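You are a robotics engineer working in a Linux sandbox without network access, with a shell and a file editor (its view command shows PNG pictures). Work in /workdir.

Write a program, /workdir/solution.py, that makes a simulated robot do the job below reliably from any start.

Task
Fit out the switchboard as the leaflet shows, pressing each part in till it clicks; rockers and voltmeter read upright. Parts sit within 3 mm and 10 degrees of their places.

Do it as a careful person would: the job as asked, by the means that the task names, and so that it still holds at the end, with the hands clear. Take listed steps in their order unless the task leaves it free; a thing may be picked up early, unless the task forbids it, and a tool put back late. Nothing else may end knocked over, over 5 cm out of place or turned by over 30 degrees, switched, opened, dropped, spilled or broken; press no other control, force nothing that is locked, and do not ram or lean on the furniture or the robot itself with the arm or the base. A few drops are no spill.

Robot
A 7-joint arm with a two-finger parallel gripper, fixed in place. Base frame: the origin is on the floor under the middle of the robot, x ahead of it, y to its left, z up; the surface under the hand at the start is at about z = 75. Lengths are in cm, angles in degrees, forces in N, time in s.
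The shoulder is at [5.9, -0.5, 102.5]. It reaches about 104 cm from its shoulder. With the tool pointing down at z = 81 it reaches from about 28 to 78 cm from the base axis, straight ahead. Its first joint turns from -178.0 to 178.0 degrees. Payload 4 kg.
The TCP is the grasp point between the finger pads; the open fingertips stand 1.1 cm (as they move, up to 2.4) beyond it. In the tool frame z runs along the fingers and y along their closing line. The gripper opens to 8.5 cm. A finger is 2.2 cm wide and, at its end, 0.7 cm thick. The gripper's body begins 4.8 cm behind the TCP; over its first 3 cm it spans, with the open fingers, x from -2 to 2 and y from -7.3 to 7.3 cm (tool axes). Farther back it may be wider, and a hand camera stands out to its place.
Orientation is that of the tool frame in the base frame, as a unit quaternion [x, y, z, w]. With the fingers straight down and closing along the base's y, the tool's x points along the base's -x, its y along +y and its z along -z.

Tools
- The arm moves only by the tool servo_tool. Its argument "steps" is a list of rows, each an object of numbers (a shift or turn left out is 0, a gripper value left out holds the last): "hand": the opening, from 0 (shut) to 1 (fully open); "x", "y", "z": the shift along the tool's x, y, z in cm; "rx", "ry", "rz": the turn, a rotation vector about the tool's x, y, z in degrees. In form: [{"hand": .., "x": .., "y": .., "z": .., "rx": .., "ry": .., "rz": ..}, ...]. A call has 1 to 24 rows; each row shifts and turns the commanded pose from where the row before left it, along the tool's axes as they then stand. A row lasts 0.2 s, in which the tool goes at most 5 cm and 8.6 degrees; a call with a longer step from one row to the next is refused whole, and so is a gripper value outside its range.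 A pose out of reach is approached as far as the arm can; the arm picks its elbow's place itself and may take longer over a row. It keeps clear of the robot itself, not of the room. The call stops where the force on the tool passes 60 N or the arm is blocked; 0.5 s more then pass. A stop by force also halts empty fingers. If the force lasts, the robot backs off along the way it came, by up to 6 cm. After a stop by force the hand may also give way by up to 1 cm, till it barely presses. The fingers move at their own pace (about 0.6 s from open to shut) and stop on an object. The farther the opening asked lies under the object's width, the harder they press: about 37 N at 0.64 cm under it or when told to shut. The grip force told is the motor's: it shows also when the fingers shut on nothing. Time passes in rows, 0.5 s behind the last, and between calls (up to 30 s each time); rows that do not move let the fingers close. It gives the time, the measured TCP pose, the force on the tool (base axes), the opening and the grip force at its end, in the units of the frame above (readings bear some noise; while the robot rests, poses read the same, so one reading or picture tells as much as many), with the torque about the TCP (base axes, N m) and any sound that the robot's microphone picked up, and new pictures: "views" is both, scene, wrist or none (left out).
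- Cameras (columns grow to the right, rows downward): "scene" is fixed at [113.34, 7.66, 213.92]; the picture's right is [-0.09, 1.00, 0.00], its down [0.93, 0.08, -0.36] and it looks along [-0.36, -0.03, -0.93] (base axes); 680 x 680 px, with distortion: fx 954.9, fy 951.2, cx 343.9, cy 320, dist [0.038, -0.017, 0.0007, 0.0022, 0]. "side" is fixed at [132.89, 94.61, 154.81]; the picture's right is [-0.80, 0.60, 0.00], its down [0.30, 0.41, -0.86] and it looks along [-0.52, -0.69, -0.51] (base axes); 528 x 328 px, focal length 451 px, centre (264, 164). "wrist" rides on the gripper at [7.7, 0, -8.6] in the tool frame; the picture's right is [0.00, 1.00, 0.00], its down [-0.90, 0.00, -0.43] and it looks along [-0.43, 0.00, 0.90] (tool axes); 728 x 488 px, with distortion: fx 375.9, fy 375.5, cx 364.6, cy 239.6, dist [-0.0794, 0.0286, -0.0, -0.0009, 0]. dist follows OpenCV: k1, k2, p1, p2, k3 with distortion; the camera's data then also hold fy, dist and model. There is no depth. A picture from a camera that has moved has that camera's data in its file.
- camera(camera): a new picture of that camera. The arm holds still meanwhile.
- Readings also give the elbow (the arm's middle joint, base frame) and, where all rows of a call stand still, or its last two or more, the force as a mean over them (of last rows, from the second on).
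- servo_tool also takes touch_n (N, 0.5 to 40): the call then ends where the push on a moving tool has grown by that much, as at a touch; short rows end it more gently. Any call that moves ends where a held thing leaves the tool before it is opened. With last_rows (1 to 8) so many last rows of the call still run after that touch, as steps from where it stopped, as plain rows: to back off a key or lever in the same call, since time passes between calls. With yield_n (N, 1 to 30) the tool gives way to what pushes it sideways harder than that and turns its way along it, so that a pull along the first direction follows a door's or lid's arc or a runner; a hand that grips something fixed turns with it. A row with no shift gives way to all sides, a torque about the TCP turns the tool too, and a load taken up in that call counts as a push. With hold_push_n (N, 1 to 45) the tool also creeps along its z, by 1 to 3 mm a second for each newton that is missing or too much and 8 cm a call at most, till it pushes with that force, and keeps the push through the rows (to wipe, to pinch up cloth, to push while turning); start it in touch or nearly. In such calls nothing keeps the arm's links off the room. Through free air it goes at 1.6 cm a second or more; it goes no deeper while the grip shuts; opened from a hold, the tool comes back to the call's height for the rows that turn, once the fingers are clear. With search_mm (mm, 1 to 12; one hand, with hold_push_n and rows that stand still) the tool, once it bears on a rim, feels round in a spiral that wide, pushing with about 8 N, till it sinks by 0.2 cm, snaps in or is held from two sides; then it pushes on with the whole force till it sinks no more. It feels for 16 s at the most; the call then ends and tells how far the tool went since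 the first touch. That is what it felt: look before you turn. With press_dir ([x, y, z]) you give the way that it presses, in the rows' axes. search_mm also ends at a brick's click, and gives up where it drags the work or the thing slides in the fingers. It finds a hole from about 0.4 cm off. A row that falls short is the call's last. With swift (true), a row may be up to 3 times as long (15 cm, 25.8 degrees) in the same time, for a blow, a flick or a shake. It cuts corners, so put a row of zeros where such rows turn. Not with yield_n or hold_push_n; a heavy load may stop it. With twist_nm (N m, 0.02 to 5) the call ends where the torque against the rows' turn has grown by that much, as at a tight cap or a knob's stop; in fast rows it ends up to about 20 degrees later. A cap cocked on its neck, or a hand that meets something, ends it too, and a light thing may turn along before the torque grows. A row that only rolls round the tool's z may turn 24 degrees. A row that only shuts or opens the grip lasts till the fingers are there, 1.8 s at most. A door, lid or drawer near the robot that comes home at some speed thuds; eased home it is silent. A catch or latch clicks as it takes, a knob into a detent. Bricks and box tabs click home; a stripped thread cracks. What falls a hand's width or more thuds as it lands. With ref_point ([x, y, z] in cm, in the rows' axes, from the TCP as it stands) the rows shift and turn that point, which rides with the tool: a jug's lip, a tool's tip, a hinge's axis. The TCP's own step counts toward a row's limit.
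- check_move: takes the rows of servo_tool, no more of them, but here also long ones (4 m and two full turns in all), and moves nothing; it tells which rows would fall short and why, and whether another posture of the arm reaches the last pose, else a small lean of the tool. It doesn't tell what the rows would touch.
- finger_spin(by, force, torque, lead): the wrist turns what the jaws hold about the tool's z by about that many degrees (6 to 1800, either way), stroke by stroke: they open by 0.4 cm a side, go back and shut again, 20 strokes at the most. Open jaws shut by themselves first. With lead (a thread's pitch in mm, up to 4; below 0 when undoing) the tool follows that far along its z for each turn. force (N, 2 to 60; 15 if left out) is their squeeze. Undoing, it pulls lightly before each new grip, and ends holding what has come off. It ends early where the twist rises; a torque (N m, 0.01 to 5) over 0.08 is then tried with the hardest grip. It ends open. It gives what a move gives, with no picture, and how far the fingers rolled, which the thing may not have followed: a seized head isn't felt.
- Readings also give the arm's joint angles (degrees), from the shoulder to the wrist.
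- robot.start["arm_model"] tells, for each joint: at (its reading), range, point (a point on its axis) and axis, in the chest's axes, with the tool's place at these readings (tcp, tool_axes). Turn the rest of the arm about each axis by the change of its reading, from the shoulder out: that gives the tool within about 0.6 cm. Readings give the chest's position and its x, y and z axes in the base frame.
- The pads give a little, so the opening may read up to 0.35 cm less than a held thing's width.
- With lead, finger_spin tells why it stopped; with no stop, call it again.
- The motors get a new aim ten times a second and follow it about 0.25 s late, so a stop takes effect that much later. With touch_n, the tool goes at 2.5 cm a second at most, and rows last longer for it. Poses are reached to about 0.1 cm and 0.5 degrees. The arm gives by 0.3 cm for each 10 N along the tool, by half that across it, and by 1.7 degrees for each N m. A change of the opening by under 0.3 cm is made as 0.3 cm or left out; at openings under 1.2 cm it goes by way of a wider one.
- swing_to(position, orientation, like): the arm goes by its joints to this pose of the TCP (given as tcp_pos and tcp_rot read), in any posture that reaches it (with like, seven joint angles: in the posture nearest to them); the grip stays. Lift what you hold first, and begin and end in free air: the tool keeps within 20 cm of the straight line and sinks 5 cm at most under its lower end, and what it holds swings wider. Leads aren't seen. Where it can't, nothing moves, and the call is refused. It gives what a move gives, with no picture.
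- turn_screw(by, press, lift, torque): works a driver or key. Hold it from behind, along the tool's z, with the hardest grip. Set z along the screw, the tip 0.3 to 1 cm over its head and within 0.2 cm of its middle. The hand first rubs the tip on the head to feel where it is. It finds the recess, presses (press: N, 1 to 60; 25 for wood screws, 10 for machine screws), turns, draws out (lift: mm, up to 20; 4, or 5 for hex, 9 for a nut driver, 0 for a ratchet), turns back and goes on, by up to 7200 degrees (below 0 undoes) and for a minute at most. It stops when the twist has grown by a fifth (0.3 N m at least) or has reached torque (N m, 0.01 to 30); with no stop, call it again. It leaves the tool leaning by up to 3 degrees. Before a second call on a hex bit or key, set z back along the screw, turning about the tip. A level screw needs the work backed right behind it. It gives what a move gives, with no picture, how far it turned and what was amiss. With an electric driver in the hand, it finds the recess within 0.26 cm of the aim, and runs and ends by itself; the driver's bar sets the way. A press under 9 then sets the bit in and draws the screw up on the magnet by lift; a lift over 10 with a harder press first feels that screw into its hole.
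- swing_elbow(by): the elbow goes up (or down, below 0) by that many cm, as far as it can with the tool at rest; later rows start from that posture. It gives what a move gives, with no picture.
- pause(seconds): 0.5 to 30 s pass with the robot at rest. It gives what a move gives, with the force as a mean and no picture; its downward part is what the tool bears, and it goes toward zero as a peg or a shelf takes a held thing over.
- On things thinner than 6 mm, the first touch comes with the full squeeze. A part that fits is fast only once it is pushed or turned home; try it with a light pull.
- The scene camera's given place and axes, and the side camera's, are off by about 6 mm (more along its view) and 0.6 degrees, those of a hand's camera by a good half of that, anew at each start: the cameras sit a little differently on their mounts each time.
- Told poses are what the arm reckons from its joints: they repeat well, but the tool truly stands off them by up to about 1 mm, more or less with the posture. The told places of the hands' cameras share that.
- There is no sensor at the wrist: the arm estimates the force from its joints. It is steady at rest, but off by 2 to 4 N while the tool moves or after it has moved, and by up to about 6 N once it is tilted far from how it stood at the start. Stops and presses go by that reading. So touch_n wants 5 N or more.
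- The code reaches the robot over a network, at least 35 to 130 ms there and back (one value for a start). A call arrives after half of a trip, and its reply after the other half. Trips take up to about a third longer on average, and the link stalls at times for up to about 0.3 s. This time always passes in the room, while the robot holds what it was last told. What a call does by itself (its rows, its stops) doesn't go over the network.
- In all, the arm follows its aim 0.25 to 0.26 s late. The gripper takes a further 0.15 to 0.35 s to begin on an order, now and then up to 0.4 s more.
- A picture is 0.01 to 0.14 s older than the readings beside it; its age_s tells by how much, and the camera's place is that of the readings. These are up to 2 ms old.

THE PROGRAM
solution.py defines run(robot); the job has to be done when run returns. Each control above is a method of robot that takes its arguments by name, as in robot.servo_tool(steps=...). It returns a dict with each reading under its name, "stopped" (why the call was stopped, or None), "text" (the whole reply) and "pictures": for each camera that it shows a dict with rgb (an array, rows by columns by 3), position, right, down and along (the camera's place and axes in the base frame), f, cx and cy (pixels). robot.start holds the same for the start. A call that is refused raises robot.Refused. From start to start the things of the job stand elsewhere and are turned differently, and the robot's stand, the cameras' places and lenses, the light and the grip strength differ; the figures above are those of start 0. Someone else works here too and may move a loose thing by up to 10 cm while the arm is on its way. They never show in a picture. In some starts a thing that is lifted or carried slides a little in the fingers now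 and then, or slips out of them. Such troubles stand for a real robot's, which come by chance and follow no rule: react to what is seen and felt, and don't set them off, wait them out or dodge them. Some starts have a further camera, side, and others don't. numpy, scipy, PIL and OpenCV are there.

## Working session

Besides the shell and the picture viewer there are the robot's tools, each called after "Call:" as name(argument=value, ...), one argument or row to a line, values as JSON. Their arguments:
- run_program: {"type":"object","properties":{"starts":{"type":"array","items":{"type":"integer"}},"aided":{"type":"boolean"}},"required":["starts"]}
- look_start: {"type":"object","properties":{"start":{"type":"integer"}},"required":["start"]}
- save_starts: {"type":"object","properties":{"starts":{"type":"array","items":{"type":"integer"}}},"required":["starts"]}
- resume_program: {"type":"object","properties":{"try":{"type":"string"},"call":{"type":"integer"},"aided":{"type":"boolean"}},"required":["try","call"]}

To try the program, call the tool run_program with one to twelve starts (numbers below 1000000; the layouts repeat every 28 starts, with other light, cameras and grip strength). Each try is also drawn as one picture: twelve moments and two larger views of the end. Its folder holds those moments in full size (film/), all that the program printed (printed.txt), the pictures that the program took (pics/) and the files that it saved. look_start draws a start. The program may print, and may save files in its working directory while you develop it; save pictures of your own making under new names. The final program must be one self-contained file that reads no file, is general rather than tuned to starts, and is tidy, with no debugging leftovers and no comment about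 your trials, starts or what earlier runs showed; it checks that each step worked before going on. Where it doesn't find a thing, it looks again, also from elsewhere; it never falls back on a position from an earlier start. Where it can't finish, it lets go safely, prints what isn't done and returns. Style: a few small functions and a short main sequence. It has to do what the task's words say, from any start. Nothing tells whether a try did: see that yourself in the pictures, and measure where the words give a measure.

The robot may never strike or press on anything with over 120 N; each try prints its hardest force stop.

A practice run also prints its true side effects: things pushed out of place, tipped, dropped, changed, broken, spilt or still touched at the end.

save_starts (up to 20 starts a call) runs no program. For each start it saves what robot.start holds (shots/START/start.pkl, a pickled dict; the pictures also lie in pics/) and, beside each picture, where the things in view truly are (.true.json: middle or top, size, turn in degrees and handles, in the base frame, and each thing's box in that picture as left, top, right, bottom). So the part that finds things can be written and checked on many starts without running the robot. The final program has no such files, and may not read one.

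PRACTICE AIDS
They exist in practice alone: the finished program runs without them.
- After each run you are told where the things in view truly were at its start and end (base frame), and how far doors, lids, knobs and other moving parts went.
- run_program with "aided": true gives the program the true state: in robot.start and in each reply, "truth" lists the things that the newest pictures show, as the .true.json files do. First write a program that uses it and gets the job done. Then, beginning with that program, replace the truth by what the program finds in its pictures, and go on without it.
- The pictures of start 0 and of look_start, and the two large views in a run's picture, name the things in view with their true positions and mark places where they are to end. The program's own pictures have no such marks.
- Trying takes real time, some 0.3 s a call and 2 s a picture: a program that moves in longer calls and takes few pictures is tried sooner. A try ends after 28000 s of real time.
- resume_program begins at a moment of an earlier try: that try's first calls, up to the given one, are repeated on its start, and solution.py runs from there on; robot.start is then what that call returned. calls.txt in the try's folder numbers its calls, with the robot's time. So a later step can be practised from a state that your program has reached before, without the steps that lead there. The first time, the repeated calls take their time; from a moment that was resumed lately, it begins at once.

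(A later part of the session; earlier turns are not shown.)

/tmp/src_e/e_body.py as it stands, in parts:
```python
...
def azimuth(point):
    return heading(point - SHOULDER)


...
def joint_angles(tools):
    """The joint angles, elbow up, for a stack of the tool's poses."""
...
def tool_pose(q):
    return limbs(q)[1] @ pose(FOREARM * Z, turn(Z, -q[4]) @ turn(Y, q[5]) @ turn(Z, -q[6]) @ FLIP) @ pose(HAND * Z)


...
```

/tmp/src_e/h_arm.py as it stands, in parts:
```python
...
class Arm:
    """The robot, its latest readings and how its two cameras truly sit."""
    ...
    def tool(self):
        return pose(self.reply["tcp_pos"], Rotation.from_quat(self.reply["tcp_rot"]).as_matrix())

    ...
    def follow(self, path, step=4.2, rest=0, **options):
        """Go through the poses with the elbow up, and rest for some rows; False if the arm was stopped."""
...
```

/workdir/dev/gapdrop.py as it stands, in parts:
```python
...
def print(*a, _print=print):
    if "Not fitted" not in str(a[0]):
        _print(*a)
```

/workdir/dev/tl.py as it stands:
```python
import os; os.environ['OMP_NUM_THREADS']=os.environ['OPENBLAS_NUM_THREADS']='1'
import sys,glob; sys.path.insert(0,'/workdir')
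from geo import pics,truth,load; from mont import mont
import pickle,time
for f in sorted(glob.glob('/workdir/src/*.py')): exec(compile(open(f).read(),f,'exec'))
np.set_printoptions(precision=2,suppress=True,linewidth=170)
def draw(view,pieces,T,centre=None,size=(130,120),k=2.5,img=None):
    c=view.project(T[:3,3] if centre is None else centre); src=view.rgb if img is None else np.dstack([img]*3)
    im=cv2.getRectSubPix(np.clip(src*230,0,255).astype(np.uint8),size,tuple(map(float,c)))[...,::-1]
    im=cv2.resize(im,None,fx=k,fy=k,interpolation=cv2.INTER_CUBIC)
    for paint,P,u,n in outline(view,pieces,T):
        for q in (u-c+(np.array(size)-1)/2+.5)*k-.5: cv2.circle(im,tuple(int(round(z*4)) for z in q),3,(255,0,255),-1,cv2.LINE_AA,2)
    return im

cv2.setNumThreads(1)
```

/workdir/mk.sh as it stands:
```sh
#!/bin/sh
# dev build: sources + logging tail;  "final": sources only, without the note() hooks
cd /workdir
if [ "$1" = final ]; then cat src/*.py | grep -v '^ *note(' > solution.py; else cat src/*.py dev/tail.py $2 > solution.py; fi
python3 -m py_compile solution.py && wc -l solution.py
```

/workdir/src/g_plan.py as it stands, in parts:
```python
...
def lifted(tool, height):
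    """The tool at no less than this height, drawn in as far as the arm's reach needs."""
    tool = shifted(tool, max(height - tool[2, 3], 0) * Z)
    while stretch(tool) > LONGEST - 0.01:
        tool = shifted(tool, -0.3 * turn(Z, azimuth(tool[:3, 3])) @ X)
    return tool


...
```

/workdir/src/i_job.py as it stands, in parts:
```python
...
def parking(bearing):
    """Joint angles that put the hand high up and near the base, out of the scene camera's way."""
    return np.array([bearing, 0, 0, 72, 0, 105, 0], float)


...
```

```bash
cd /workdir && ls runs/034_start104 runs/034_start104/film && grep -n "blue" runs/034_start104/trace.txt | head -40 && grep -n "upper arm" runs/034_start104/calls.txt runs/034_start104/trace.txt | cut -c1-400
```

```text
runs/034_start104:
calls.txt
film
film.png
log.pkl
pics
printed.txt
solution.py
trace.txt

runs/034_start104/film:
00_0s.png
01_18s.png
02_67s.png
03_93s.png
04_123s.png
05_154s.png
06_214s.png
07_287s.png
08_356s.png
09_440s.png
10_608s.png
11_692s.png
16:  38.0 update 0 None size 44 cpu 5.7 ['red breaker', 'red breaker', 'blue breaker', 'orange breaker', 'cover', 'orange breaker'] 
17:  38.0 update 1 None size 44 cpu 8.0 ['cap', 'outlet', 'white rocker', 'blue rocker', 'red rocker', 'green rocker', 'yellow rocker'] 
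328: 531.0 update 69 blue breaker size 22 cpu 0.4 seen [-0.04 -0.05  0.06] tilt 0/0 yaw 89/88
329: 531.0 PLAN 70 blue breaker seat Y w2.0+1.5 tilt 0>0 readable True tip [-0.   0.   0.8] pick [57.76 30.65 80.58] place [68.45 12.36 82.23] cpu 0.2
339: 542.4 INJECTED blue breaker
341: 543.5 SETBACK blue breaker <run_path>.Setback: it slipped out
347: 550.5 update 73 blue breaker size 22 cpu 0.7 seen [-0.14 -0.01  0.  ] tilt 90/90 yaw 89/88
350: 554.5 update 74 blue breaker size 22 cpu 0.7 seen [-0.11 -0.05  0.  ] tilt 90/90 yaw 89/88
351: 554.5 PLAN 75 blue breaker mat X w0.7+1.5 tilt 8>7 readable False tip [0.   0.05 1.14] pick [78.64 16.58 78.38] place [62.42 30.13 79.28] cpu 1.8
369: 582.5 update 79 blue breaker size 22 cpu 1.0 seen [-0.06 -0.02  0.  ] tilt 90/90 yaw 59/60
370: 582.5 PLAN 80 blue breaker mat X w0.7+1.5 tilt 37>52 readable False tip [0.   0.04 1.12] pick [61.48 30.6  78.8 ] place [55.89 30.66 79.96] cpu 0.6
393: 624.8 SETBACK blue breaker <run_path>.Setback: stopped on the way: stopped in row 7: the arm was blocked (upper arm on something outside); the commanded pose is now the measured one
401: 636.0 update 84 blue breaker size 22 cpu 0.9 seen [0.02 0.   0.06] tilt 0/0 yaw -91/-92
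402: 636.0 PLAN 85 blue breaker seat Y w2.0+1.5 tilt 0>0 readable True tip [-0.   0.   0.8] pick [57.82 30.7  80.58] place [68.45 12.36 82.23] cpu 0.2
411: 646.1 SETBACK blue breaker <run_path>.Setback: the fingers met something
417: 652.0 SETBACK blue breaker <run_path>.Setback: stopped on the way: stopped in row 4: the arm was blocked (upper arm on something outside); the commanded pose is now the measured one
422: 656.0 SETBACK blue breaker <run_path>.Setback: stopped on the way: stopped in row 2: the arm was blocked (upper arm on something outside); the commanded pose is now the measured one
430: 668.1 update 88 blue breaker size 22 cpu 1.1 seen [0.   0.02 0.06] tilt 0/0 yaw -91/-92
431: 668.1 PLAN 89 blue breaker seat Y w2.0+1.5 tilt 0>0 readable True tip [-0.   0.   0.8] pick [57.8  30.72 80.58] place [68.45 12.36 82.23] cpu 0.2
442: 681.1 SETBACK blue breaker <run_path>.Setback: the fingers met something
448: 687.2 SETBACK blue breaker <run_path>.Setback: stopped on the way: stopped in row 4: the arm was blocked (upper arm on something outside); the commanded pose is now the measured one
452: 690.7 FAILED blue breaker
runs/034_start104/trace.txt:392: 624.8    #377 servo_tool n=10  p=[49.22 23.49 86.64] F=[-2.1  1.3  0.1] gap=8.51 el=110 j3=-103 j7=176 stopped in row 7: the arm was blocked (upper arm on something outside); the commanded pose is now the measured
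runs/034_start104/trace.txt:393: 624.8 SETBACK blue breaker <run_path>.Setback: stopped on the way: stopped in row 7: the arm was blocked (upper arm on something outside); the commanded pose is now the measured one
runs/034_start104/trace.txt:416: 652.0    #398 servo_tool n=7  p=[54.37 32.6  86.83] F=[-1.2  1.1  0.1] gap=8.51 el=112 j3=-98 j7=172 stopped in row 4: the arm was blocked (upper arm on something outside); the commanded pose is now the measured
runs/034_start104/trace.txt:417: 652.0 SETBACK blue breaker <run_path>.Setback: stopped on the way: stopped in row 4: the arm was blocked (upper arm on something outside); the commanded pose is now the measured one
runs/034_start104/trace.txt:421: 656.0    #402 servo_tool n=5  p=[53.45 31.29 87.77] F=[-1.2  2.1 -1.5] gap=8.51 el=110 j3=-104 j7=176 stopped in row 2: the arm was blocked (upper arm on something outside); the commanded pose is now the measured
runs/034_start104/trace.txt:422: 656.0 SETBACK blue breaker <run_path>.Setback: stopped on the way: stopped in row 2: the arm was blocked (upper arm on something outside); the commanded pose is now the measured one
runs/034_start104/trace.txt:439: 679.6    #418 servo_tool n=8 {'touch_n': 7} p=[57.54 31.12 87.01] F=[1.5 1.1 2.7] gap=3.55 el=110 j3=-100 j7=175 stopped in row 2: the arm was blocked (upper arm on something outside); the commanded pose is now the measured
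runs/034_start104/trace.txt:447: 687.2    #425 servo_tool n=7  p=[55.03 32.41 87.73] F=[-0.7  1.3  0.6] gap=8.51 el=111 j3=-100 j7=173 stopped in row 4: the arm was blocked (upper arm on something outside); the commanded pose is now the measured
runs/034_start104/trace.txt:448: 687.2 SETBACK blue breaker <run_path>.Setback: stopped on the way: stopped in row 4: the arm was blocked (upper arm on something outside); the commanded pose is now the measured one
```

```bash
cd /workdir && sed -n 366,452p runs/034_start104/trace.txt | cut -c1-210
```

```text
 578.9    #352 servo_tool n=6  p=[57.22 25.05 85.42] F=[ 0.  -0.1  0.3] gap=8.51 el=132 j3=-38 j7=59 
 580.9    #353 swing_elbow n=0 {'by': 30} p=[57.2  25.09 85.32] F=[0.2 3.  1.4] gap=8.51 el=134 j3=-10 j7=84 
 582.5    #355 servo_tool n=5  p=[67.32 22.67 85.43] F=[-0.6  0.6  0.2] gap=8.51 el=130 j3=-6 j7=78 
 582.5 update 79 blue breaker size 22 cpu 1.0 seen [-0.06 -0.02  0.  ] tilt 90/90 yaw 59/60
 582.5 PLAN 80 blue breaker mat X w0.7+1.5 tilt 37>52 readable False tip [0.   0.04 1.12] pick [61.48 30.6  78.8 ] place [55.89 30.66 79.96] cpu 0.6
 585.5    #357 servo_tool n=1  p=[67.3  22.68 85.44] F=[-0.6  0.7  0.3] gap=2.15 el=130 j3=-6 j7=78 
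 588.5    #358 servo_tool n=12  p=[61.25 27.97 84.02] F=[-0.2  0.3  0.8] gap=2.15 el=130 j3=14 j7=82 
 589.8    #359 servo_tool n=4  p=[61.56 30.61 81.74] F=[-3.6  1.5 -0.6] gap=2.15 el=127 j3=18 j7=80 
 589.8 hover 81 sup 0.60 [-0.06 -0.02  0.  ] tilt 90/90 yaw 59/60
 589.8 refit 82 [-0.04 -0.01  0.  ] tilt 90/90 yaw 60/60
 591.7    #361 servo_tool n=6 {'touch_n': 7} p=[61.42 30.64 78.81] F=[-0.4  0.3  0.4] gap=2.15 el=126 j3=19 j7=77 
 592.8    #362 servo_tool n=1  p=[61.42 30.63 78.81] F=[-0.5  0.2  0.5] gap=0.7 el=126 j3=19 j7=77 
 593.8    #363 servo_tool n=2  p=[61.48 30.6  81.78] F=[-0.1 -0.9 -1.6] gap=0.7 el=128 j3=18 j7=79 
 596.8    #364 servo_tool n=12  p=[60.68 28.43 84.42] F=[-0.5  2.7 -0.3] gap=0.7 el=123 j3=54 j7=4 
 599.8    #365 swing_elbow n=0 {'by': 30} p=[60.71 28.44 84.47] F=[ 0.  -0.8 -0.8] gap=0.67 el=130 j3=19 j7=-44 
 603.0    #366 servo_tool n=13  p=[55.94 30.75 83.06] F=[0.1 1.  0.5] gap=0.67 el=117 j3=70 j7=-123 
 608.2    #367 swing_elbow n=0 {'by': 30} p=[55.9  30.7  82.97] F=[0.2 1.9 1.6] gap=0.67 el=129 j3=34 j7=1 
 608.2 carried 83 sup 0.34 case 0.95 [-0.   -0.04  0.17] tilt 0/1 yaw -91/-91
 610.1    #369 servo_tool n=6 {'touch_n': 7} p=[55.86 30.71 80.25] F=[-0.4  3.5 -0.4] gap=0.67 el=127 j3=30 j7=-4 
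 611.6    #370 servo_tool n=5 {'hold_push_n': 9} p=[55.86 30.7  80.13] F=[-4.3  3.2  9.4] gap=0.67 el=127 j3=30 j7=-4 
 613.2    #371 servo_tool n=5 {'hold_push_n': 3} p=[55.87 30.7  80.15] F=[-1.8  4.7  3.3] gap=0.67 el=127 j3=30 j7=-4 
 614.6    #372 servo_tool n=1  p=[55.83 30.66 80.07] F=[0.4 3.3 1.4] gap=1.48 el=127 j3=30 j7=-4 
 615.8    #373 servo_tool n=3  p=[55.88 30.64 83.09] F=[-0.7 -0.1  2.5] gap=1.48 el=129 j3=34 j7=0 
 617.5    #374 swing_elbow n=0 {'by': 30} p=[55.87 30.62 83.08] F=[-0.8  2.5  0.1] gap=1.48 el=131 j3=9 j7=17 
 619.0    #375 servo_tool n=1  p=[55.86 30.62 83.08] F=[-0.9  2.6  0.1] gap=8.51 el=131 j3=9 j7=17 
 622.5    #376 servo_tool n=12  p=[45.66 14.23 84.95] F=[-0.8  0.4 -0.2] gap=8.51 el=136 j3=-34 j7=162 
 624.8    #377 servo_tool n=10  p=[49.22 23.49 86.64] F=[-2.1  1.3  0.1] gap=8.51 el=110 j3=-103 j7=176 stopped in row 7: the arm was blocked (upper arm on something outside); the commanded pose is now the meas
 624.8 SETBACK blue breaker <run_path>.Setback: stopped on the way: stopped in row 7: the arm was blocked (upper arm on something outside); the commanded pose is now the measured one
 625.5    #378 servo_tool n=1  p=[49.24 23.47 86.76] F=[-1.2  0.8  0.1] gap=8.51 el=110 j3=-103 j7=176 
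 626.2    #379 servo_tool n=1  p=[49.25 23.46 86.76] F=[-1.1  0.7  0.1] gap=8.51 el=110 j3=-103 j7=176 
 627.1    #380 swing_elbow n=0 {'by': 30} p=[49.25 23.46 86.76] F=[-1.2  0.7  0.1] gap=8.51 el=110 j3=-103 j7=176 
 630.1    #381 servo_tool n=12  p=[49.56 24.94 86.05] F=[ 0.  -0.4  0.9] gap=8.51 el=122 j3=-80 j7=82 
 632.8    #382 swing_elbow n=0 {'by': 30} p=[49.53 25.   86.06] F=[0.4 1.3 1.3] gap=8.51 el=136 j3=-23 j7=105 
 634.3    #383 servo_tool n=5  p=[50.7  27.72 85.89] F=[0.5 0.7 0. ] gap=8.51 el=136 j3=-12 j7=77 
 636.0    #385 servo_tool n=5  p=[54.12 37.39 86.01] F=[-1.6  0.7  0.1] gap=8.51 el=132 j3=-16 j7=85 
 636.0 update 84 blue breaker size 22 cpu 0.9 seen [0.02 0.   0.06] tilt 0/0 yaw -91/-92
 636.0 PLAN 85 blue breaker seat Y w2.0+1.5 tilt 0>0 readable True tip [-0.   0.   0.8] pick [57.82 30.7  80.58] place [68.45 12.36 82.23] cpu 0.2
 638.5    #387 servo_tool n=1  p=[54.13 37.38 86.03] F=[-1.7  0.7  0.2] gap=3.55 el=132 j3=-16 j7=85 
 642.5    #388 servo_tool n=12  p=[57.13 31.31 84.01] F=[-0.7  1.2 -1. ] gap=3.55 el=117 j3=-76 j7=175 
 643.4    #389 swing_elbow n=0 {'by': 30} p=[57.13 31.31 84.01] F=[-0.7  1.2 -1.1] gap=3.55 el=117 j3=-76 j7=175 
 644.4    #390 servo_tool n=5  p=[57.23 31.3  84.04] F=[-0.1 -0.8  1.6] gap=3.55 el=111 j3=-91 j7=175 
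 645.2    #391 swing_elbow n=0 {'by': 30} p=[57.23 31.29 84.04] F=[ 0.  -0.8  1.5] gap=3.55 el=112 j3=-91 j7=175 
 645.2 hover 86 sup 0.49 [0.02 0.   0.06] tilt 0/0 yaw -91/-92
 645.2 refit 87 [ 0.04 -0.    0.06] tilt 0/0 yaw -91/-92
 646.1    #393 servo_tool n=8 {'touch_n': 7} p=[57.51 31.15 84.63] F=[-0.2  0.7  1.1] gap=3.55 el=109 j3=-98 j7=175 
 646.1 SETBACK blue breaker <run_path>.Setback: the fingers met something
 647.0    #394 servo_tool n=1  p=[57.48 31.24 84.59] F=[-0.2  0.6  2.5] gap=4.55 el=109 j3=-98 j7=176 
 647.7    #395 servo_tool n=1  p=[57.26 31.13 85.57] F=[-0.2  1.7  2. ] gap=4.55 el=110 j3=-97 j7=175 
 648.6    #396 swing_elbow n=0 {'by': 30} p=[57.31 31.12 85.66] F=[-0.2  1.3  1.3] gap=4.55 el=110 j3=-97 j7=175 
 649.9    #397 servo_tool n=1  p=[57.32 31.1  85.55] F=[-1.1  0.2  0.4] gap=8.51 el=110 j3=-97 j7=175 
 652.0    #398 servo_tool n=7  p=[54.37 32.6  86.83] F=[-1.2  1.1  0.1] gap=8.51 el=112 j3=-98 j7=172 stopped in row 4: the arm was blocked (upper arm on something outside); the commanded pose is now the measur
 652.0 SETBACK blue breaker <run_path>.Setback: stopped on the way: stopped in row 4: the arm was blocked (upper arm on something outside); the commanded pose is now the measured one
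 652.8    #399 servo_tool n=1  p=[54.37 32.59 86.84] F=[-1.2  1.2  0. ] gap=8.51 el=112 j3=-98 j7=172 
 653.5    #400 servo_tool n=1  p=[54.37 32.6  86.83] F=[-1.2  1.2  0. ] gap=8.51 el=112 j3=-98 j7=172 
 654.8    #401 swing_elbow n=0 {'by': 30} p=[54.39 32.6  86.86] F=[-0.8 -1.2  0.1] gap=8.51 el=117 j3=-86 j7=175 
 656.0    #402 servo_tool n=5  p=[53.45 31.29 87.77] F=[-1.2  2.1 -1.5] gap=8.51 el=110 j3=-104 j7=176 stopped in row 2: the arm was blocked (upper arm on something outside); the commanded pose is now the measu
 656.0 SETBACK blue breaker <run_path>.Setback: stopped on the way: stopped in row 2: the arm was blocked (upper arm on something outside); the commanded pose is now the measured one
 656.8    #403 servo_tool n=1  p=[53.48 31.28 88.03] F=[-2.9  1.3 -1. ] gap=8.51 el=110 j3=-104 j7=176 
 657.5    #404 servo_tool n=1  p=[53.49 31.28 88.03] F=[-2.9  1.3 -1. ] gap=8.51 el=110 j3=-104 j7=176 
 658.3    #405 swing_elbow n=0 {'by': 30} p=[53.49 31.28 88.04] F=[-2.8  1.3 -0.9] gap=8.51 el=110 j3=-104 j7=176 
 661.3    #406 servo_tool n=12  p=[50.66 27.32 86.13] F=[ 0.6 -0.9  2. ] gap=8.51 el=118 j3=-86 j7=73 
 664.4    #407 swing_elbow n=0 {'by': 30} p=[50.69 27.3  86.08] F=[-0.4  0.6  1.7] gap=8.51 el=136 j3=-20 j7=97 
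 665.7    #408 servo_tool n=4  p=[50.71 27.74 85.74] F=[-0.3 -1.6  1.5] gap=8.51 el=136 j3=-13 j7=77 
 668.1    #410 servo_tool n=5  p=[54.33 37.47 86.19] F=[-1.   0.8 -1.4] gap=8.51 el=132 j3=-16 j7=86 
 668.1 update 88 blue breaker size 22 cpu 1.1 seen [0.   0.02 0.06] tilt 0/0 yaw -91/-92
 668.1 PLAN 89 blue breaker seat Y w2.0+1.5 tilt 0>0 readable True tip [-0.   0.   0.8] pick [57.8  30.72 80.58] place [68.45 12.36 82.23] cpu 0.2
 670.8    #412 servo_tool n=1  p=[54.24 37.45 86.12] F=[-1.9  1.6 -0.4] gap=3.55 el=132 j3=-16 j7=85 
 674.9    #413 servo_tool n=12  p=[57.13 31.45 84.14] F=[-1.6  1.5  0.8] gap=3.55 el=117 j3=-77 j7=175 
 675.9    #414 swing_elbow n=0 {'by': 30} p=[57.14 31.44 84.15] F=[-1.5  1.4  0.8] gap=3.55 el=117 j3=-77 j7=175 
 676.9    #415 servo_tool n=5  p=[57.2  31.37 84.29] F=[-1.6  1.  -0.8] gap=3.55 el=110 j3=-94 j7=175 
 677.8    #416 swing_elbow n=0 {'by': 30} p=[57.21 31.35 84.28] F=[-1.6  1.1 -0.9] gap=3.55 el=110 j3=-94 j7=175 
 677.8 hover 90 sup 0.47 [0.   0.02 0.06] tilt 0/0 yaw -91/-92
 677.8 refit 91 [0.03 0.01 0.06] tilt 0/0 yaw -91/-92
 679.6    #418 servo_tool n=8 {'touch_n': 7} p=[57.54 31.12 87.01] F=[1.5 1.1 2.7] gap=3.55 el=110 j3=-100 j7=175 stopped in row 2: the arm was blocked (upper arm on something outside); the commanded pose is no
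 680.3    #419 servo_tool n=12 {'touch_n': 7} p=[57.79 30.97 87.42] F=[-0.8  1.5  0.5] gap=3.55 el=110 j3=-103 j7=175 
 681.1    #420 servo_tool n=1 {'touch_n': 7} p=[57.55 31.16 87.12] F=[-1.4  0.9  0.9] gap=3.55 el=110 j3=-101 j7=175 
 681.1 SETBACK blue breaker <run_path>.Setback: the fingers met something
 682.2    #421 servo_tool n=1  p=[57.6  31.13 87.09] F=[-2.4  2.   0.4] gap=4.55 el=110 j3=-101 j7=176 
 683.0    #422 servo_tool n=1  p=[57.6  31.11 87.09] F=[-2.4  2.   0.4] gap=4.55 el=110 j3=-101 j7=176 
 683.9    #423 swing_elbow n=0 {'by': 30} p=[57.46 31.19 86.95] F=[-2.3  0.2  0.8] gap=4.55 el=110 j3=-99 j7=175 
 685.2    #424 servo_tool n=1  p=[57.51 31.13 86.95] F=[-0.4 -0.1 -1.2] gap=8.51 el=110 j3=-99 j7=175 
 687.2    #425 servo_tool n=7  p=[55.03 32.41 87.73] F=[-0.7  1.3  0.6] gap=8.51 el=111 j3=-100 j7=173 stopped in row 4: the arm was blocked (upper arm on something outside); the commanded pose is now the measu
 687.2 SETBACK blue breaker <run_path>.Setback: stopped on the way: stopped in row 4: the arm was blocked (upper arm on something outside); the commanded pose is now the measured one
 688.7    #426 servo_tool n=1  p=[55.12 32.33 87.72] F=[-1.1  1.  -0.9] gap=8.51 el=111 j3=-100 j7=173 
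 689.5    #427 servo_tool n=1  p=[55.11 32.34 87.71] F=[-1.1  1.  -0.9] gap=8.51 el=111 j3=-100 j7=173 
 690.7    #428 swing_elbow n=0 {'by': 30} p=[55.09 32.33 87.78] F=[-0.9  0.4  1.4] gap=8.51 el=117 j3=-88 j7=175 
 690.7 FAILED blue breaker
```

```bash
cd /workdir && cat dev/tail.py | head -120; sed -n 366,370p runs/034_start104/calls.txt | cut -c1-600; grep -l "blocked" runs/0[2-3]*/printed.txt
```

```text
# ================================================================ development only
import copy, pickle, time, traceback, re
np.set_printoptions(precision=2, suppress=True, linewidth=170)
LOG, PICS, TRACE, STATE = [], [], [], {"t": 0, "truth": []}
TN = {'voltmeter': 'round voltmeter', 'outlet': 'black power outlet', 'cap': 'red outlet cap', 'cover': 'clear breaker cover'}


def say(*a):
    TRACE.append(f"{STATE['t']:6.1f} " + " ".join(map(str, a)))


class Spy:
    def __init__(self, robot):
        self.robot, self.start, self.Refused, self.n = robot, robot.start, robot.Refused, 0

    def __getattr__(self, name):
        def call(**k):
            try:
                r = getattr(self.robot, name)(**k)
            except self.Refused as e:
                say("REFUSED", name, e)
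                raise
            self.n += 1
            STATE["t"] = r.get("clock", STATE["t"])
            STATE["last"] = r
            heard = re.findall(r"heard: [^\n]*|the tool went[^\n]*", r["text"])
            opts = {a: b for a, b in k.items() if a not in ("steps", "press_dir", "position", "like", "orientation")}
            if name != "camera":
                say(f"   #{self.n} {name} n={len(k.get('steps', []))} {opts or ''} p={np.array(r['tcp_pos'])} F={np.array(r['contact_force']).round(1)} gap={r['finger_gap']} el={r['elbow'][2]:.0f} j3={r['joint angles'][2]:.0f} j7={r['joint angles'][6]:.0f}",
                    *heard, (r["stopped"] or "")[:110])
            return r
        return call


_view = Arm.view


def dev_view(self, camera="wrist"):
    v = _view(self, camera)
    r = STATE["last"]
    p = dict(r["pictures"][camera])
    p["rgb"] = cv2.imencode(".png", np.asarray(p["rgb"]))[1]
    p.update(tool=self.tool, gap=self.gap, truth=r.get("truth", []), mount=self.mounts[camera], kind=camera, elbow=self.reply["elbow"],
             t=STATE["t"], call=self.robot.n)
    v.index, v.truth, v.tool = len(PICS), p["truth"], self.tool
    PICS.append(p)
    return v


Arm.view = dev_view


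def off(part, T, views):
    ts = [t for v in views[::-1] for t in v.truth if t["name"] == TN.get(part.name, part.name)]
    if T is None or not ts:
        return "?"
    c = apply(T, part.middle)
    t = min(ts, key=lambda t: norm(c - t["centre"]))
    return f"{c - t['centre']} tilt {angle(T[:3, 2], Z):.0f}/{t['tilt']} yaw {heading(T[:3, 0]):.0f}/{t['yaw']:.0f}"


def snapshot(bench):
    return dict(case=bench.case, leaflet=bench.leaflet, holder=bench.holder, boards=bench.boards, spots=bench.spots, slots=list(bench.slots),
                parts=[(p.where, p.readable, p.seated) for p in bench.parts])


def note(tag, bench, part, views, **k):
    if bench is None:
        return say(tag, k, "pic", len(PICS) - 1)
    if "move" in k:
        k["move"] = tuple(k["move"])
    LOG.append(dict(tag=tag, bench=snapshot(bench), part=bench.parts.index(part) if part else None, views=[v.index for v in views], t=STATE["t"], **k))
    if tag == "hover":
        say("hover", len(LOG) - 1, f"sup {support(views[-1:], part.head if bench.in_hole(part, part.where) else part.pieces, part.where, 8):.2f}", off(part, part.where, views))
    if tag == "refit":
        say("refit", len(LOG) - 1, off(part, part.where, views))
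    if tag == "carried":
        T = views[0].tool @ inv(k["hold"])
        say("carried", len(LOG) - 1, f"sup {support(views, part.pieces, T, 8):.2f} case {support(views, bench.case_shape(), bench.case, 8):.2f}", off(part, T, views))


_update, _plan, _run, _recover = update_parts, plan, run, recover


def update_parts(bench, views, centre, size, wanted=None, on_case=False):
    note("update", bench, wanted, views, centre=centre, size=size, on_case=on_case)
    t0 = time.process_time()
    seen = _update(bench, views, centre, size, wanted, on_case)
    say("update", len(LOG) - 1, wanted and wanted.name, f"size {size} cpu {time.process_time() - t0:.1f}", "seen" if wanted in seen else "NOT SEEN" if wanted else [p.name for p in seen],
        off(wanted, wanted.where, views) if wanted else "")
    return seen


def plan(bench, part):
    note("plan", bench, part, [])
    t0 = time.process_time()
    m = _plan(bench, part)
    if m:
        a, b = part.where @ m.hold, m.goal @ m.hold
        say("PLAN", len(LOG) - 1, part.name, f"{'seat' if m.final else 'ROUGH' if m.rough else 'mat'} {'XYZ'[abs(m.hold[:3, 1]).argmax()]} w{m.width:.1f}+{m.opening - m.width:.1f} tilt {tilt_of(a):.0f}>{tilt_of(b):.0f}",
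            f"readable {part.readable} tip {apply(m.hold, [0, 0, fingertip(m.width)])} pick {a[:3, 3]} place {b[:3, 3]} cpu {time.process_time() - t0:.1f}")
    return m


def recover(arm, bench, part, *a):
    say("SETBACK", part.name, traceback.format_exc().strip().splitlines()[-1])
    return _recover(arm, bench, part, *a)


def run(robot):
    try:
        _run(Spy(robot))
    except Exception:
        print(traceback.format_exc()[-900:])
    finally:
        print("t", STATE["t"], "pics", len(PICS))
        open("trace.txt", "w").write("\n".join(TRACE) + "\n")
        pickle.dump((LOG, PICS), open("log.pkl", "wb"))
366 603.0 s servo_tool
367 608.2 s swing_elbow
368 608.3 s camera
369 610.1 s servo_tool
370 611.6 s servo_tool
runs/034_start104/printed.txt
```

```bash
cd /workdir && cat dev/mkresume.py; cat dev/lg.py | head -50; grep -c -E "j7=-?17[3-9]" runs/0[1-3]*/trace.txt | grep -v ":0"
```

```text
"""usage: mkresume.py RUN LOGINDEX  -> writes /tmp/x.py that restores the bench of that log entry, prints the call to resume at"""
exec(open('/workdir/dev/lg.py').read())
run,k=sys.argv[1],int(sys.argv[2]); L,P=openlog(run); e=L[k]; b=mkb(e)
mounts={p['kind']:p['mount'] for p in P}
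data=dict(case=b.case,leaflet=b.leaflet,holder=b.holder,boards=b.boards,spots=b.spots,slots=b.slots,parts=[(p.where,p.readable,p.seated) for p in b.parts],mounts=mounts)
open('/tmp/x.py','w').write(f'''
DATA = pickle.loads({pickle.dumps(data)!r})
def _run(robot):
    arm, bench = Arm(robot), Bench(leaflet_parts(), DATA["case"], DATA["leaflet"], DATA["holder"], DATA["boards"], DATA["spots"], DATA["slots"])
    arm.mounts.update(DATA["mounts"])
    for p, (p.where, p.readable, p.seated) in zip(bench.parts, DATA["parts"]): pass
    for part in [p for p in bench.parts if not p.seated][:{sys.argv[3] if len(sys.argv)>3 else 1}]:
        print(part.name, install(arm, bench, part))
    arm.follow([lifted(arm.tool, PANEL + 16)])
''')
v=[f for f in L[:k+1] if f['views']][-1]['views']; print('call',P[v[-1]]['call'],'t',P[v[-1]]['t'])
exec(open('/workdir/dev/tl.py').read())
TN={'voltmeter':'round voltmeter','outlet':'black power outlet','cap':'red outlet cap','cover':'clear breaker cover'}
def openlog(run):
    return pickle.load(open(f'/workdir/runs/{run}/log.pkl','rb'))
def mkview(p):
    q=dict(p); q['rgb']=cv2.imdecode(p['rgb'],1); v=View(q,p['mount']); hide_robot(v,p['kind'],p['tool'],p['gap'],np.array(p['elbow'])); v.truth,v.tool,v.gap=p['truth'],p['tool'],p['gap']; return v
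def mkb(e):
    d=e['bench']; b=Bench(leaflet_parts(),d['case'],d['leaflet'],d['holder'],d['boards'],d['spots'])
    for p,(w,r,s,*x) in zip(b.parts,d["parts"]): p.where,p.readable,p.seated=w,r,s; b.slots+=[y for y in x if y is not None]
    b.slots=list(d.get('slots',b.slots))
    return b
def true_of(part,T,views):
    ts=[t for v in views[::-1] for t in v.truth if t['name']==TN.get(part.name,part.name)]
    return min(ts,key=lambda t:norm(apply(T,part.middle)-t['centre'])) if ts else None
_openlog=openlog
def openlog(run):
    L,P=_openlog(run)
    if L and isinstance(L[0]['bench']['boards'][0],tuple):    # older logs: refit the boards
        f=f'/tmp/boards_{run}.pkl'
        if not os.path.exists(f):
            vs=[[mkview(P[i]) for i in L[k]['views']] for k in (0,1)]
            boards=[fit_board(v,T).pose for v,(T,_) in zip(vs,L[0]['bench']['boards'])]
            pickle.dump((boards,find_holder(vs[0]+vs[1],boards)),open(f,'wb'))
        boards,holder=pickle.load(open(f,'rb'))
        for e in L: e['bench'].update(boards=boards,holder=holder)
    return L,P
runs/014_start6/trace.txt:1
runs/023_start95/trace.txt:3
runs/025_start100/trace.txt:1
runs/034_start103/trace.txt:37
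runs/034_start104/trace.txt:35
runs/034_start111/trace.txt:2
```

```bash
cd /workdir && for r in 014_start6 023_start95 025_start100 034_start111; do echo == $r; grep -E -B2 -A2 "j7=-?17[3-9]" runs/$r/trace.txt | cut -c1-170 | head -14; done; echo; grep -n -E "j7=-?17[3-9]" runs/034_start103/trace.txt | cut -c1-150 | head -8; python dev/mkresume.py 034_start104 80
```

```text
== 014_start6
 565.1    #329 servo_tool n=12  p=[ 38.35 -33.31  83.56] F=[-1.1 -2.4 -0.9] gap=5.83 el=138 j3=23 j7=87 
 567.8    #330 servo_tool n=10  p=[ 51.   -29.02  82.06] F=[ 0.5 -0.6 -2. ] gap=5.83 el=132 j3=44 j7=102 
 571.3    #331 swing_elbow n=0 {'by': 30} p=[ 51.03 -29.01  82.06] F=[-0.8  0.  -0.1] gap=5.83 el=135 j3=26 j7=173 
 571.3 hover 76 sup 0.87 [-0.03  0.01  0.07] tilt 82/82 yaw -56/-55
 571.3 refit 77 [-0.01  0.02  0.07] tilt 82/82 yaw -56/-55
== 023_start95
 772.3    #464 swing_elbow n=0 {'by': 30} p=[58.02 23.42 84.48] F=[-1.4 -1.   0. ] gap=0.68 el=131 j3=48 j7=24 
 775.5    #465 servo_tool n=12  p=[55.5  24.76 85.  ] F=[ 0.7 -4.1  1.7] gap=0.68 el=120 j3=71 j7=66 
 780.3    #466 swing_elbow n=0 {'by': 30} p=[55.53 24.79 85.01] F=[-0.8 -1.7  1.5] gap=0.68 el=134 j3=20 j7=175 
 781.8    #467 servo_tool n=4  p=[55.12 25.18 83.04] F=[ 0.5 -1.7  1.8] gap=0.68 el=131 j3=26 j7=170 
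 781.8 carried 112 sup 0.60 case 0.64 [-0.02 -0.1   0.12] tilt 0/0 yaw -90/-90
--
 793.6    #474 servo_tool n=1  p=[54.91 25.17 80.01] F=[-0.5 -1.8  2.1] gap=1.48 el=127 j3=32 j7=156 
 794.6    #475 servo_tool n=2  p=[54.94 25.09 83.13] F=[-0.4 -1.9  1. ] gap=1.48 el=129 j3=39 j7=153 
 796.3    #476 swing_elbow n=0 {'by': 30} p=[54.92 25.13 83.08] F=[ 0.  -2.6  1.6] gap=1.48 el=132 j3=22 j7=174 
 797.7    #477 servo_tool n=1  p=[54.92 25.13 83.08] F=[-0.1 -2.6  1.6] gap=8.47 el=132 j3=22 j7=174 
 800.8    #478 servo_tool n=12  p=[41.72  7.24 88.18] F=[-0.6 -1.3  1.7] gap=8.51 el=129 j3=81 j7=132 
 803.9    #479 swing_elbow n=0 {'by': 30} p=[41.82  7.21 88.15] F=[-1.1 -1.1 -2.1] gap=8.51 el=140 j3=13 j7=80 
== 025_start100
 256.1    #152 servo_tool n=12  p=[ 50.05 -29.44  84.31] F=[-2.2 -1.4 -0.9] gap=5.84 el=136 j3=12 j7=66 
 258.7    #153 servo_tool n=10  p=[ 62.47 -21.41  82.  ] F=[-2.4 -0.1  0.8] gap=5.84 el=123 j3=62 j7=69 
 263.4    #154 swing_elbow n=0 {'by': 30} p=[ 62.45 -21.44  81.99] F=[-0.9 -0.3  0.2] gap=5.84 el=131 j3=29 j7=173 
 263.4 hover 34 sup 0.45 ?
 263.4 refit 35 ?
== 034_start111
 426.0    #241 servo_tool n=1  p=[56.01 25.41 80.07] F=[ 1.6 -0.2  1.5] gap=1.48 el=130 j3=33 j7=156 
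 426.9    #242 servo_tool n=2  p=[56.01 25.39 83.1 ] F=[ 1.2 -0.9  1.8] gap=1.48 el=132 j3=39 j7=152 
 428.7    #243 swing_elbow n=0 {'by': 30} p=[56.06 25.38 83.08] F=[ 0.  -1.7  0.7] gap=1.48 el=133 j3=30 j7=173 
 430.4    #244 servo_tool n=1  p=[56.06 25.38 83.09] F=[ 0.2 -1.8  0.6] gap=8.52 el=133 j3=30 j7=173 
 433.4    #245 servo_tool n=12  p=[56.38 21.07 85.42] F=[ 0.  -1.7  0.2] gap=8.52 el=124 j3=70 j7=111 
 438.6    #246 swing_elbow n=0 {'by': 30} p=[56.33 20.91 85.45] F=[ 0.4 -0.6 -0.2] gap=8.52 el=132 j3=44 j7=-1 

444: 695.2    #423 servo_tool n=11  p=[67.14  4.6  84.8 ] F=[-0.2  1.1  0.7] gap=2.0 el=121 j3=-44 j7=175 
445: 696.2    #424 swing_elbow n=0 {'by': 30} p=[67.15  4.61 84.81] F=[-0.2  1.1  0.7] gap=2.0 el=121 j3=-44 j7=175 
447: 697.2    #426 servo_tool n=12 {'touch_n': 7} p=[67.14  4.61 84.8 ] F=[-0.2  1.1  0.7] gap=2.0 el=121 j3=-44 j7=175 
448: 698.4    #427 servo_tool n=4 {'touch_n': 7} p=[67.79  4.45 84.2 ] F=[0.3 1.8 0.4] gap=2.0 el=120 j3=-42 j7=175 
449: 700.0    #428 servo_tool n=5 {'hold_push_n': 9} p=[67.8   4.47 82.73] F=[-0.7  2.7  1.1] gap=2.0 el=120 j3=-42 j7=174 
450: 715.5    #429 servo_tool n=5 {'hold_push_n': 10, 'search_mm': 4} p=[68.01  3.81 81.93] F=[-2.3  1.2  2. ] gap=2.0 el=118 j3=-39 j7=174 the tool w
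451: 717.1    #430 servo_tool n=5 {'hold_push_n': 3} p=[68.01  3.81 81.93] F=[-2.6  1.2  3.1] gap=2.0 el=118 j3=-39 j7=174 
452: 718.3    #431 servo_tool n=1  p=[68.01  3.76 81.92] F=[-1.9  1.7  4.3] gap=2.88 el=118 j3=-39 j7=174 
call 356 t 582.5
```

```bash
cd /workdir && sed -n 405,470p runs/034_start103/trace.txt | cut -c1-190; echo; sed -n 250,275p runs/034_start111/trace.txt | cut -c1-170
```

```text
 635.6 refit 88 [-0.    0.01  0.05] tilt 90/90 yaw 14/24
 637.6    #388 servo_tool n=6 {'touch_n': 7} p=[65.4  23.34 77.45] F=[-1.4  0.4  0.4] gap=5.24 el=122 j3=-28 j7=55 
 639.5    #389 servo_tool n=1  p=[65.59 23.48 78.07] F=[-2.7  1.   6.7] gap=0.0 el=122 j3=-28 j7=55 
 639.5 SETBACK blue breaker <run_path>.Setback: the grip is 0.0 cm wide
 641.1    #390 servo_tool n=1  p=[65.61 23.48 78.07] F=[-1.1 -0.4  0.2] gap=5.19 el=122 j3=-28 j7=55 
 642.9    #391 servo_tool n=6  p=[65.5  23.39 85.47] F=[-1.5  1.1  1.3] gap=5.19 el=125 j3=-29 j7=57 
 644.1    #392 servo_tool n=1  p=[65.52 23.35 85.47] F=[-1.5  1.   1.4] gap=8.48 el=125 j3=-29 j7=57 
 646.6    #393 servo_tool n=9  p=[64.18 19.   83.81] F=[-1.5  0.8  1. ] gap=8.48 el=132 j3=-29 j7=32 
 648.4    #395 servo_tool n=5  p=[60.12 28.49 83.85] F=[-1.5 -0.3  0.2] gap=8.48 el=132 j3=-30 j7=31 
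 648.4 update 89 blue breaker size 22 cpu 0.5 seen [-0.05 -0.02  0.05] tilt 90/90 yaw -105/-3
 648.4 PLAN 90 blue breaker ROUGH Z w3.4+1.5 tilt 0>0 readable False tip [0.2  0.23 0.19] pick [66.66 23.35 77.49] place [63.52 29.27 78.39] cpu 2.3
 652.6    #397 servo_tool n=1  p=[60.12 28.48 83.84] F=[-1.6 -0.4  0.1] gap=4.89 el=132 j3=-30 j7=31 
 655.0    #398 servo_tool n=9  p=[66.7  23.36 80.48] F=[-0.1  0.1  0.6] gap=4.89 el=122 j3=-27 j7=58 
 655.0 hover 91 sup 0.59 [-0.05 -0.02  0.05] tilt 90/90 yaw -105/-3
 655.0 refit 92 [-0.04 -0.02  0.05] tilt 90/90 yaw -170/-3
 657.3    #400 servo_tool n=7 {'touch_n': 7} p=[66.65 23.39 77.35] F=[-1.1  1.2  2.7] gap=4.89 el=121 j3=-26 j7=57 
 659.2    #401 servo_tool n=1  p=[66.66 23.4  77.39] F=[-1.2  1.1  2.6] gap=3.32 el=121 j3=-26 j7=57 
 660.4    #402 servo_tool n=3  p=[66.64 23.36 80.45] F=[-2.1  0.6 -0.1] gap=3.32 el=122 j3=-27 j7=57 
 662.2    #403 servo_tool n=6  p=[63.53 29.24 81.33] F=[-1.5  0.7  0.6] gap=3.32 el=123 j3=-28 j7=54 
 662.2 carried 93 sup 0.64 case 0.00 [ 0.01 -0.02 -0.11] tilt 90/90 yaw 92/-117
 664.4    #405 servo_tool n=7 {'touch_n': 7} p=[63.55 29.3  78.28] F=[-2.4  0.1  1.3] gap=3.32 el=122 j3=-28 j7=53 
 665.6    #406 servo_tool n=1  p=[63.55 29.29 78.29] F=[-2.4  0.2  1.4] gap=4.61 el=122 j3=-28 j7=53 
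 666.9    #407 servo_tool n=3  p=[63.5  29.22 81.35] F=[-0.4  0.3  0.5] gap=4.61 el=123 j3=-28 j7=54 
 668.3    #408 servo_tool n=1  p=[63.51 29.23 81.37] F=[-0.5  0.2  0.4] gap=8.48 el=123 j3=-28 j7=54 
 670.7    #409 servo_tool n=9  p=[62.58 20.07 84.73] F=[-2.   0.6  0.9] gap=8.48 el=133 j3=-30 j7=32 
 672.5    #411 servo_tool n=5  p=[58.24 29.48 84.67] F=[-1.9 -1.3  1.1] gap=8.48 el=133 j3=-31 j7=31 
 674.4    #412 swing_elbow n=0 {'by': 30} p=[58.25 29.45 84.67] F=[-1.9  0.2  0. ] gap=8.48 el=134 j3=-14 j7=52 
 674.4 update 94 blue breaker size 22 cpu 0.6 seen [-0.08 -0.06  0.05] tilt 90/90 yaw 4/2
 674.4 PLAN 95 blue breaker mat Y w2.0+1.5 tilt 45>45 readable False tip [0.6  0.   0.68] pick [61.33 29.43 78.57] place [62.09  2.65 81.4 ] cpu 0.8
 677.3    #414 servo_tool n=1  p=[58.27 29.44 84.67] F=[-2.   0.4  0.1] gap=3.51 el=134 j3=-14 j7=52 
 680.4    #415 servo_tool n=12  p=[61.59 27.8  83.75] F=[-2.5  0.4  0.3] gap=3.51 el=130 j3=41 j7=-30 
 683.7    #416 swing_elbow n=0 {'by': 30} p=[61.63 27.75 83.79] F=[-1.   1.5  0.2] gap=3.51 el=133 j3=21 j7=40 
 685.0    #417 servo_tool n=3  p=[61.32 29.44 81.57] F=[-0.8  0.9  0. ] gap=3.51 el=132 j3=7 j7=29 
 685.0 hover 96 sup 0.86 [-0.08 -0.06  0.05] tilt 90/90 yaw 4/2
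 685.0 refit 97 [-0.08 -0.06  0.05] tilt 90/90 yaw 21/2
 687.2    #419 servo_tool n=7 {'touch_n': 7} p=[61.32 29.45 78.59] F=[-1.1  1.7 -0.6] gap=3.51 el=130 j3=4 j7=24 
 688.4    #420 servo_tool n=1  p=[61.38 29.44 78.64] F=[-1.   1.3  0.1] gap=2.0 el=130 j3=4 j7=23 
 689.4    #421 servo_tool n=2  p=[61.32 29.47 81.58] F=[-2.   1.   0.3] gap=2.0 el=132 j3=8 j7=28 
 692.6    #422 servo_tool n=12  p=[69.83  8.53 84.33] F=[-1.6  1.6  0.5] gap=2.0 el=126 j3=11 j7=152 
 695.2    #423 servo_tool n=11  p=[67.14  4.6  84.8 ] F=[-0.2  1.1  0.7] gap=2.0 el=121 j3=-44 j7=175 
 696.2    #424 swing_elbow n=0 {'by': 30} p=[67.15  4.61 84.81] F=[-0.2  1.1  0.7] gap=2.0 el=121 j3=-44 j7=175 
 696.2 carried 98 sup 0.38 case 0.80 [ 0.06  0.18 -0.02] tilt 36/36 yaw 83/80
 697.2    #426 servo_tool n=12 {'touch_n': 7} p=[67.14  4.61 84.8 ] F=[-0.2  1.1  0.7] gap=2.0 el=121 j3=-44 j7=175 
 698.4    #427 servo_tool n=4 {'touch_n': 7} p=[67.79  4.45 84.2 ] F=[0.3 1.8 0.4] gap=2.0 el=120 j3=-42 j7=175 
 700.0    #428 servo_tool n=5 {'hold_push_n': 9} p=[67.8   4.47 82.73] F=[-0.7  2.7  1.1] gap=2.0 el=120 j3=-42 j7=174 
 715.5    #429 servo_tool n=5 {'hold_push_n': 10, 'search_mm': 4} p=[68.01  3.81 81.93] F=[-2.3  1.2  2. ] gap=2.0 el=118 j3=-39 j7=174 the tool went since the first touch: [0.19, -0.68, -0.
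 717.1    #430 servo_tool n=5 {'hold_push_n': 3} p=[68.01  3.81 81.93] F=[-2.6  1.2  3.1] gap=2.0 el=118 j3=-39 j7=174 
 718.3    #431 servo_tool n=1  p=[68.01  3.76 81.92] F=[-1.9  1.7  4.3] gap=2.88 el=118 j3=-39 j7=174 
 719.6    #432 servo_tool n=3  p=[66.31  4.15 84.21] F=[-0.9  2.2  0.2] gap=2.88 el=120 j3=-40 j7=173 
 720.9    #433 swing_elbow n=0 {'by': 30} p=[66.29  4.28 84.18] F=[ 0.7  1.7 -0.1] gap=2.88 el=123 j3=-27 j7=175 
 724.2    #434 servo_tool n=13  p=[62.13  0.3  84.94] F=[-2.3 -0.6  2.2] gap=2.88 el=129 j3=-42 j7=156 
 725.7    #435 swing_elbow n=0 {'by': 30} p=[62.14  0.31 84.94] F=[-2.   0.4  1.6] gap=2.88 el=131 j3=-22 j7=167 
 727.0    #436 servo_tool n=1  p=[62.14  0.31 84.95] F=[-2.1  0.5  1.5] gap=0.0 el=131 j3=-22 j7=167 
 729.0    #437 servo_tool n=7 {'touch_n': 7} p=[62.17  0.3  81.91] F=[-1.7  0.6  1.6] gap=0.0 el=129 j3=-33 j7=159 
 730.6    #438 servo_tool n=5 {'hold_push_n': 30} p=[62.17  0.3  81.39] F=[-10.9  -0.4  29.8] gap=0.0 el=129 j3=-33 j7=158 
 732.2    #439 servo_tool n=5 {'hold_push_n': 4} p=[62.18  0.29 81.4 ] F=[-1.8  0.2  3.8] gap=0.0 el=128 j3=-33 j7=158 
 733.3    #440 servo_tool n=2  p=[62.17  0.26 84.29] F=[-1.4  0.2  0.2] gap=0.0 el=129 j3=-42 j7=155 
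 735.3    #441 swing_elbow n=0 {'by': 30} p=[62.21  0.31 84.31] F=[-1.5  0.5 -0.5] gap=0.0 el=132 j3=-8 j7=175 
 736.9    #442 servo_tool n=1  p=[62.21  0.31 84.31] F=[-1.4  0.3 -0.6] gap=8.48 el=132 j3=-8 j7=175 
 739.2    #443 servo_tool n=8  p=[56.88 -7.6  87.63] F=[-3.2 -0.4 -0.2] gap=8.48 el=132 j3=-64 j7=174 
 740.2    #444 swing_elbow n=0 {'by': 30} p=[56.9  -7.58 87.63] F=[-3.   0.2 -0.2] gap=8.48 el=132 j3=-62 j7=176 
 742.0    #446 servo_tool n=5  p=[57.51  2.53 87.7 ] F=[-2.2  0.2  0.5] gap=8.48 el=129 j3=-72 j7=168 
 743.2    #447 swing_elbow n=0 {'by': 30} p=[57.53  2.55 87.65] F=[-1.6  0.   0.7] gap=8.48 el=132 j3=-64 j7=175 
 743.2 update 99 blue breaker size 22 cpu 0.4 NOT SEEN [-7.34 -0.27  0.71] tilt 0/43 yaw 92/92
 745.6    #449 servo_tool n=6  p=[54.97  6.55 98.4 ] F=[-0.8  1.2  0.5] gap=8.48 el=140 j3=-65 j7=140 
 747.6    #450 swing_elbow n=0 {'by': 30} p=[54.96  6.59 98.35] F=[-1.7  0.8  0.7] gap=8.48 el=143 j3=-31 j7=163 

 426.0    #241 servo_tool n=1  p=[56.01 25.41 80.07] F=[ 1.6 -0.2  1.5] gap=1.48 el=130 j3=33 j7=156 
 426.9    #242 servo_tool n=2  p=[56.01 25.39 83.1 ] F=[ 1.2 -0.9  1.8] gap=1.48 el=132 j3=39 j7=152 
 428.7    #243 swing_elbow n=0 {'by': 30} p=[56.06 25.38 83.08] F=[ 0.  -1.7  0.7] gap=1.48 el=133 j3=30 j7=173 
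 430.4    #244 servo_tool n=1  p=[56.06 25.38 83.09] F=[ 0.2 -1.8  0.6] gap=8.52 el=133 j3=30 j7=173 
 433.4    #245 servo_tool n=12  p=[56.38 21.07 85.42] F=[ 0.  -1.7  0.2] gap=8.52 el=124 j3=70 j7=111 
 438.6    #246 swing_elbow n=0 {'by': 30} p=[56.33 20.91 85.45] F=[ 0.4 -0.6 -0.2] gap=8.52 el=132 j3=44 j7=-1 
 441.5    #247 servo_tool n=12  p=[52.3  21.44 85.67] F=[ 0.5 -0.7 -0.9] gap=8.52 el=134 j3=42 j7=-42 
 443.8    #248 swing_elbow n=0 {'by': 30} p=[52.28 21.33 85.71] F=[ 1.5 -0.2 -0.5] gap=8.52 el=137 j3=9 j7=-76 
 445.5    #249 servo_tool n=6  p=[50.42 23.08 86.05] F=[ 1.  -0.7  0.6] gap=8.52 el=138 j3=11 j7=-92 
 447.9    #251 servo_tool n=5  p=[54.61 32.52 86.1 ] F=[-0.2 -0.9  2.4] gap=8.52 el=134 j3=6 j7=-85 
 447.9 update 50 orange breaker size 22 cpu 0.7 seen [-0.15  0.11  0.06] tilt 0/0 yaw 90/91
 447.9 PLAN 51 orange breaker seat X w0.7+1.5 tilt 0>0 readable True tip [0.  0.  0.8] pick [57.55 25.51 80.6 ] place [ 66.38 -12.36  82.25] cpu 0.1
 450.6    #253 servo_tool n=1  p=[54.65 32.5  86.06] F=[ 0.9 -1.1  1.6] gap=2.24 el=134 j3=6 j7=-85 
 452.6    #254 servo_tool n=7  p=[57.52 25.43 83.59] F=[1.5 0.  0.4] gap=2.24 el=130 j3=-17 j7=-36 
 452.6 hover 52 sup 0.88 [-0.15  0.11  0.06] tilt 0/0 yaw 90/91
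 452.6 refit 53 [-0.15  0.11  0.06] tilt 0/0 yaw 90/91
 454.7    #256 servo_tool n=7 {'touch_n': 7} p=[57.49 25.56 80.57] F=[1.8 0.  1.2] gap=2.2 el=129 j3=-16 j7=-37 
 456.0    #257 servo_tool n=1  p=[57.5  25.52 80.61] F=[ 2.  -0.8  1.7] gap=0.72 el=129 j3=-16 j7=-37 
 457.0    #258 servo_tool n=2  p=[57.55 25.49 83.59] F=[ 1.2 -0.8 -0.7] gap=0.72 el=130 j3=-17 j7=-36 
 460.1    #259 servo_tool n=13  p=[ 66.3  -12.35  85.12] F=[ 2.3  1.2 -0.3] gap=0.72 el=128 j3=-17 j7=3 
 460.1 carried 54 sup 0.11 case 0.83 [-0.21  0.04 -0.02] tilt 0/2 yaw 90/90
 462.2    #261 servo_tool n=6 {'touch_n': 7} p=[ 66.41 -12.4   83.11] F=[ 0.9 -0.3  1.8] gap=0.72 el=127 j3=-17 j7=4 stopped in row 6: the force on the tool changed by as
 463.2    #262 servo_tool n=2 {'touch_n': 7} p=[ 66.3  -12.4   82.54] F=[ 1.7 -2.5  0. ] gap=0.72 el=127 j3=-17 j7=3 
 464.7    #263 servo_tool n=5 {'hold_push_n': 9} p=[ 66.31 -12.4   82.4 ] F=[-2.7 -2.9  8.9] gap=0.72 el=127 j3=-17 j7=3 
 466.3    #264 servo_tool n=5 {'hold_push_n': 26} p=[ 66.27 -12.46  82.31] F=[-9.1 -2.2 25. ] gap=0.68 el=127 j3=-17 j7=3 heard: snap 
 467.8    #265 servo_tool n=5 {'hold_push_n': 4} p=[ 66.27 -12.46  82.31] F=[-1.7 -4.3  3.5] gap=0.68 el=127 j3=-16 j7=3 
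```

```bash
cd /workdir && cp -r src /tmp/src_f && cat > /tmp/flip.py <<'EOF'


def _run(robot):
    arm = Arm(robot)
    def show(tag):
        print(tag, arm.tool[:3, 3], np.array(arm.reply["joint angles"]), "model", joint_angles(arm.tool[None])[0], arm.reply.get("clock"))
    show("start")
    arm.follow([lifted(arm.tool, 100)])
    show("lifted")
    q = joint_angles(arm.tool[None])[0]
    try:
        arm.reply = robot.swing_to(position=arm.reply["tcp_pos"], orientation=arm.reply["tcp_rot"], like=q.tolist())
        print(arm.reply["text"][:400])
    except robot.Refused as e:
        print("refused", e)
    show("swung")
    if arm.reply["joint angles"][5] < 0:
        arm.follow([lifted(arm.tool, 113)])
        show("lifted")
        q = parking(azimuth(arm.tool[:3, 3])); T = tool_pose(q)
        try:
            arm.reply = robot.swing_to(position=T[:3, 3].tolist(), orientation=Rotation.from_matrix(T[:3, :3]).as_quat().tolist(), like=q.tolist())
        except robot.Refused as e:
            print("refused", e)
        show("parked")
EOF
./mk.sh dev /tmp/flip.py
```

```text
1809 solution.py
```

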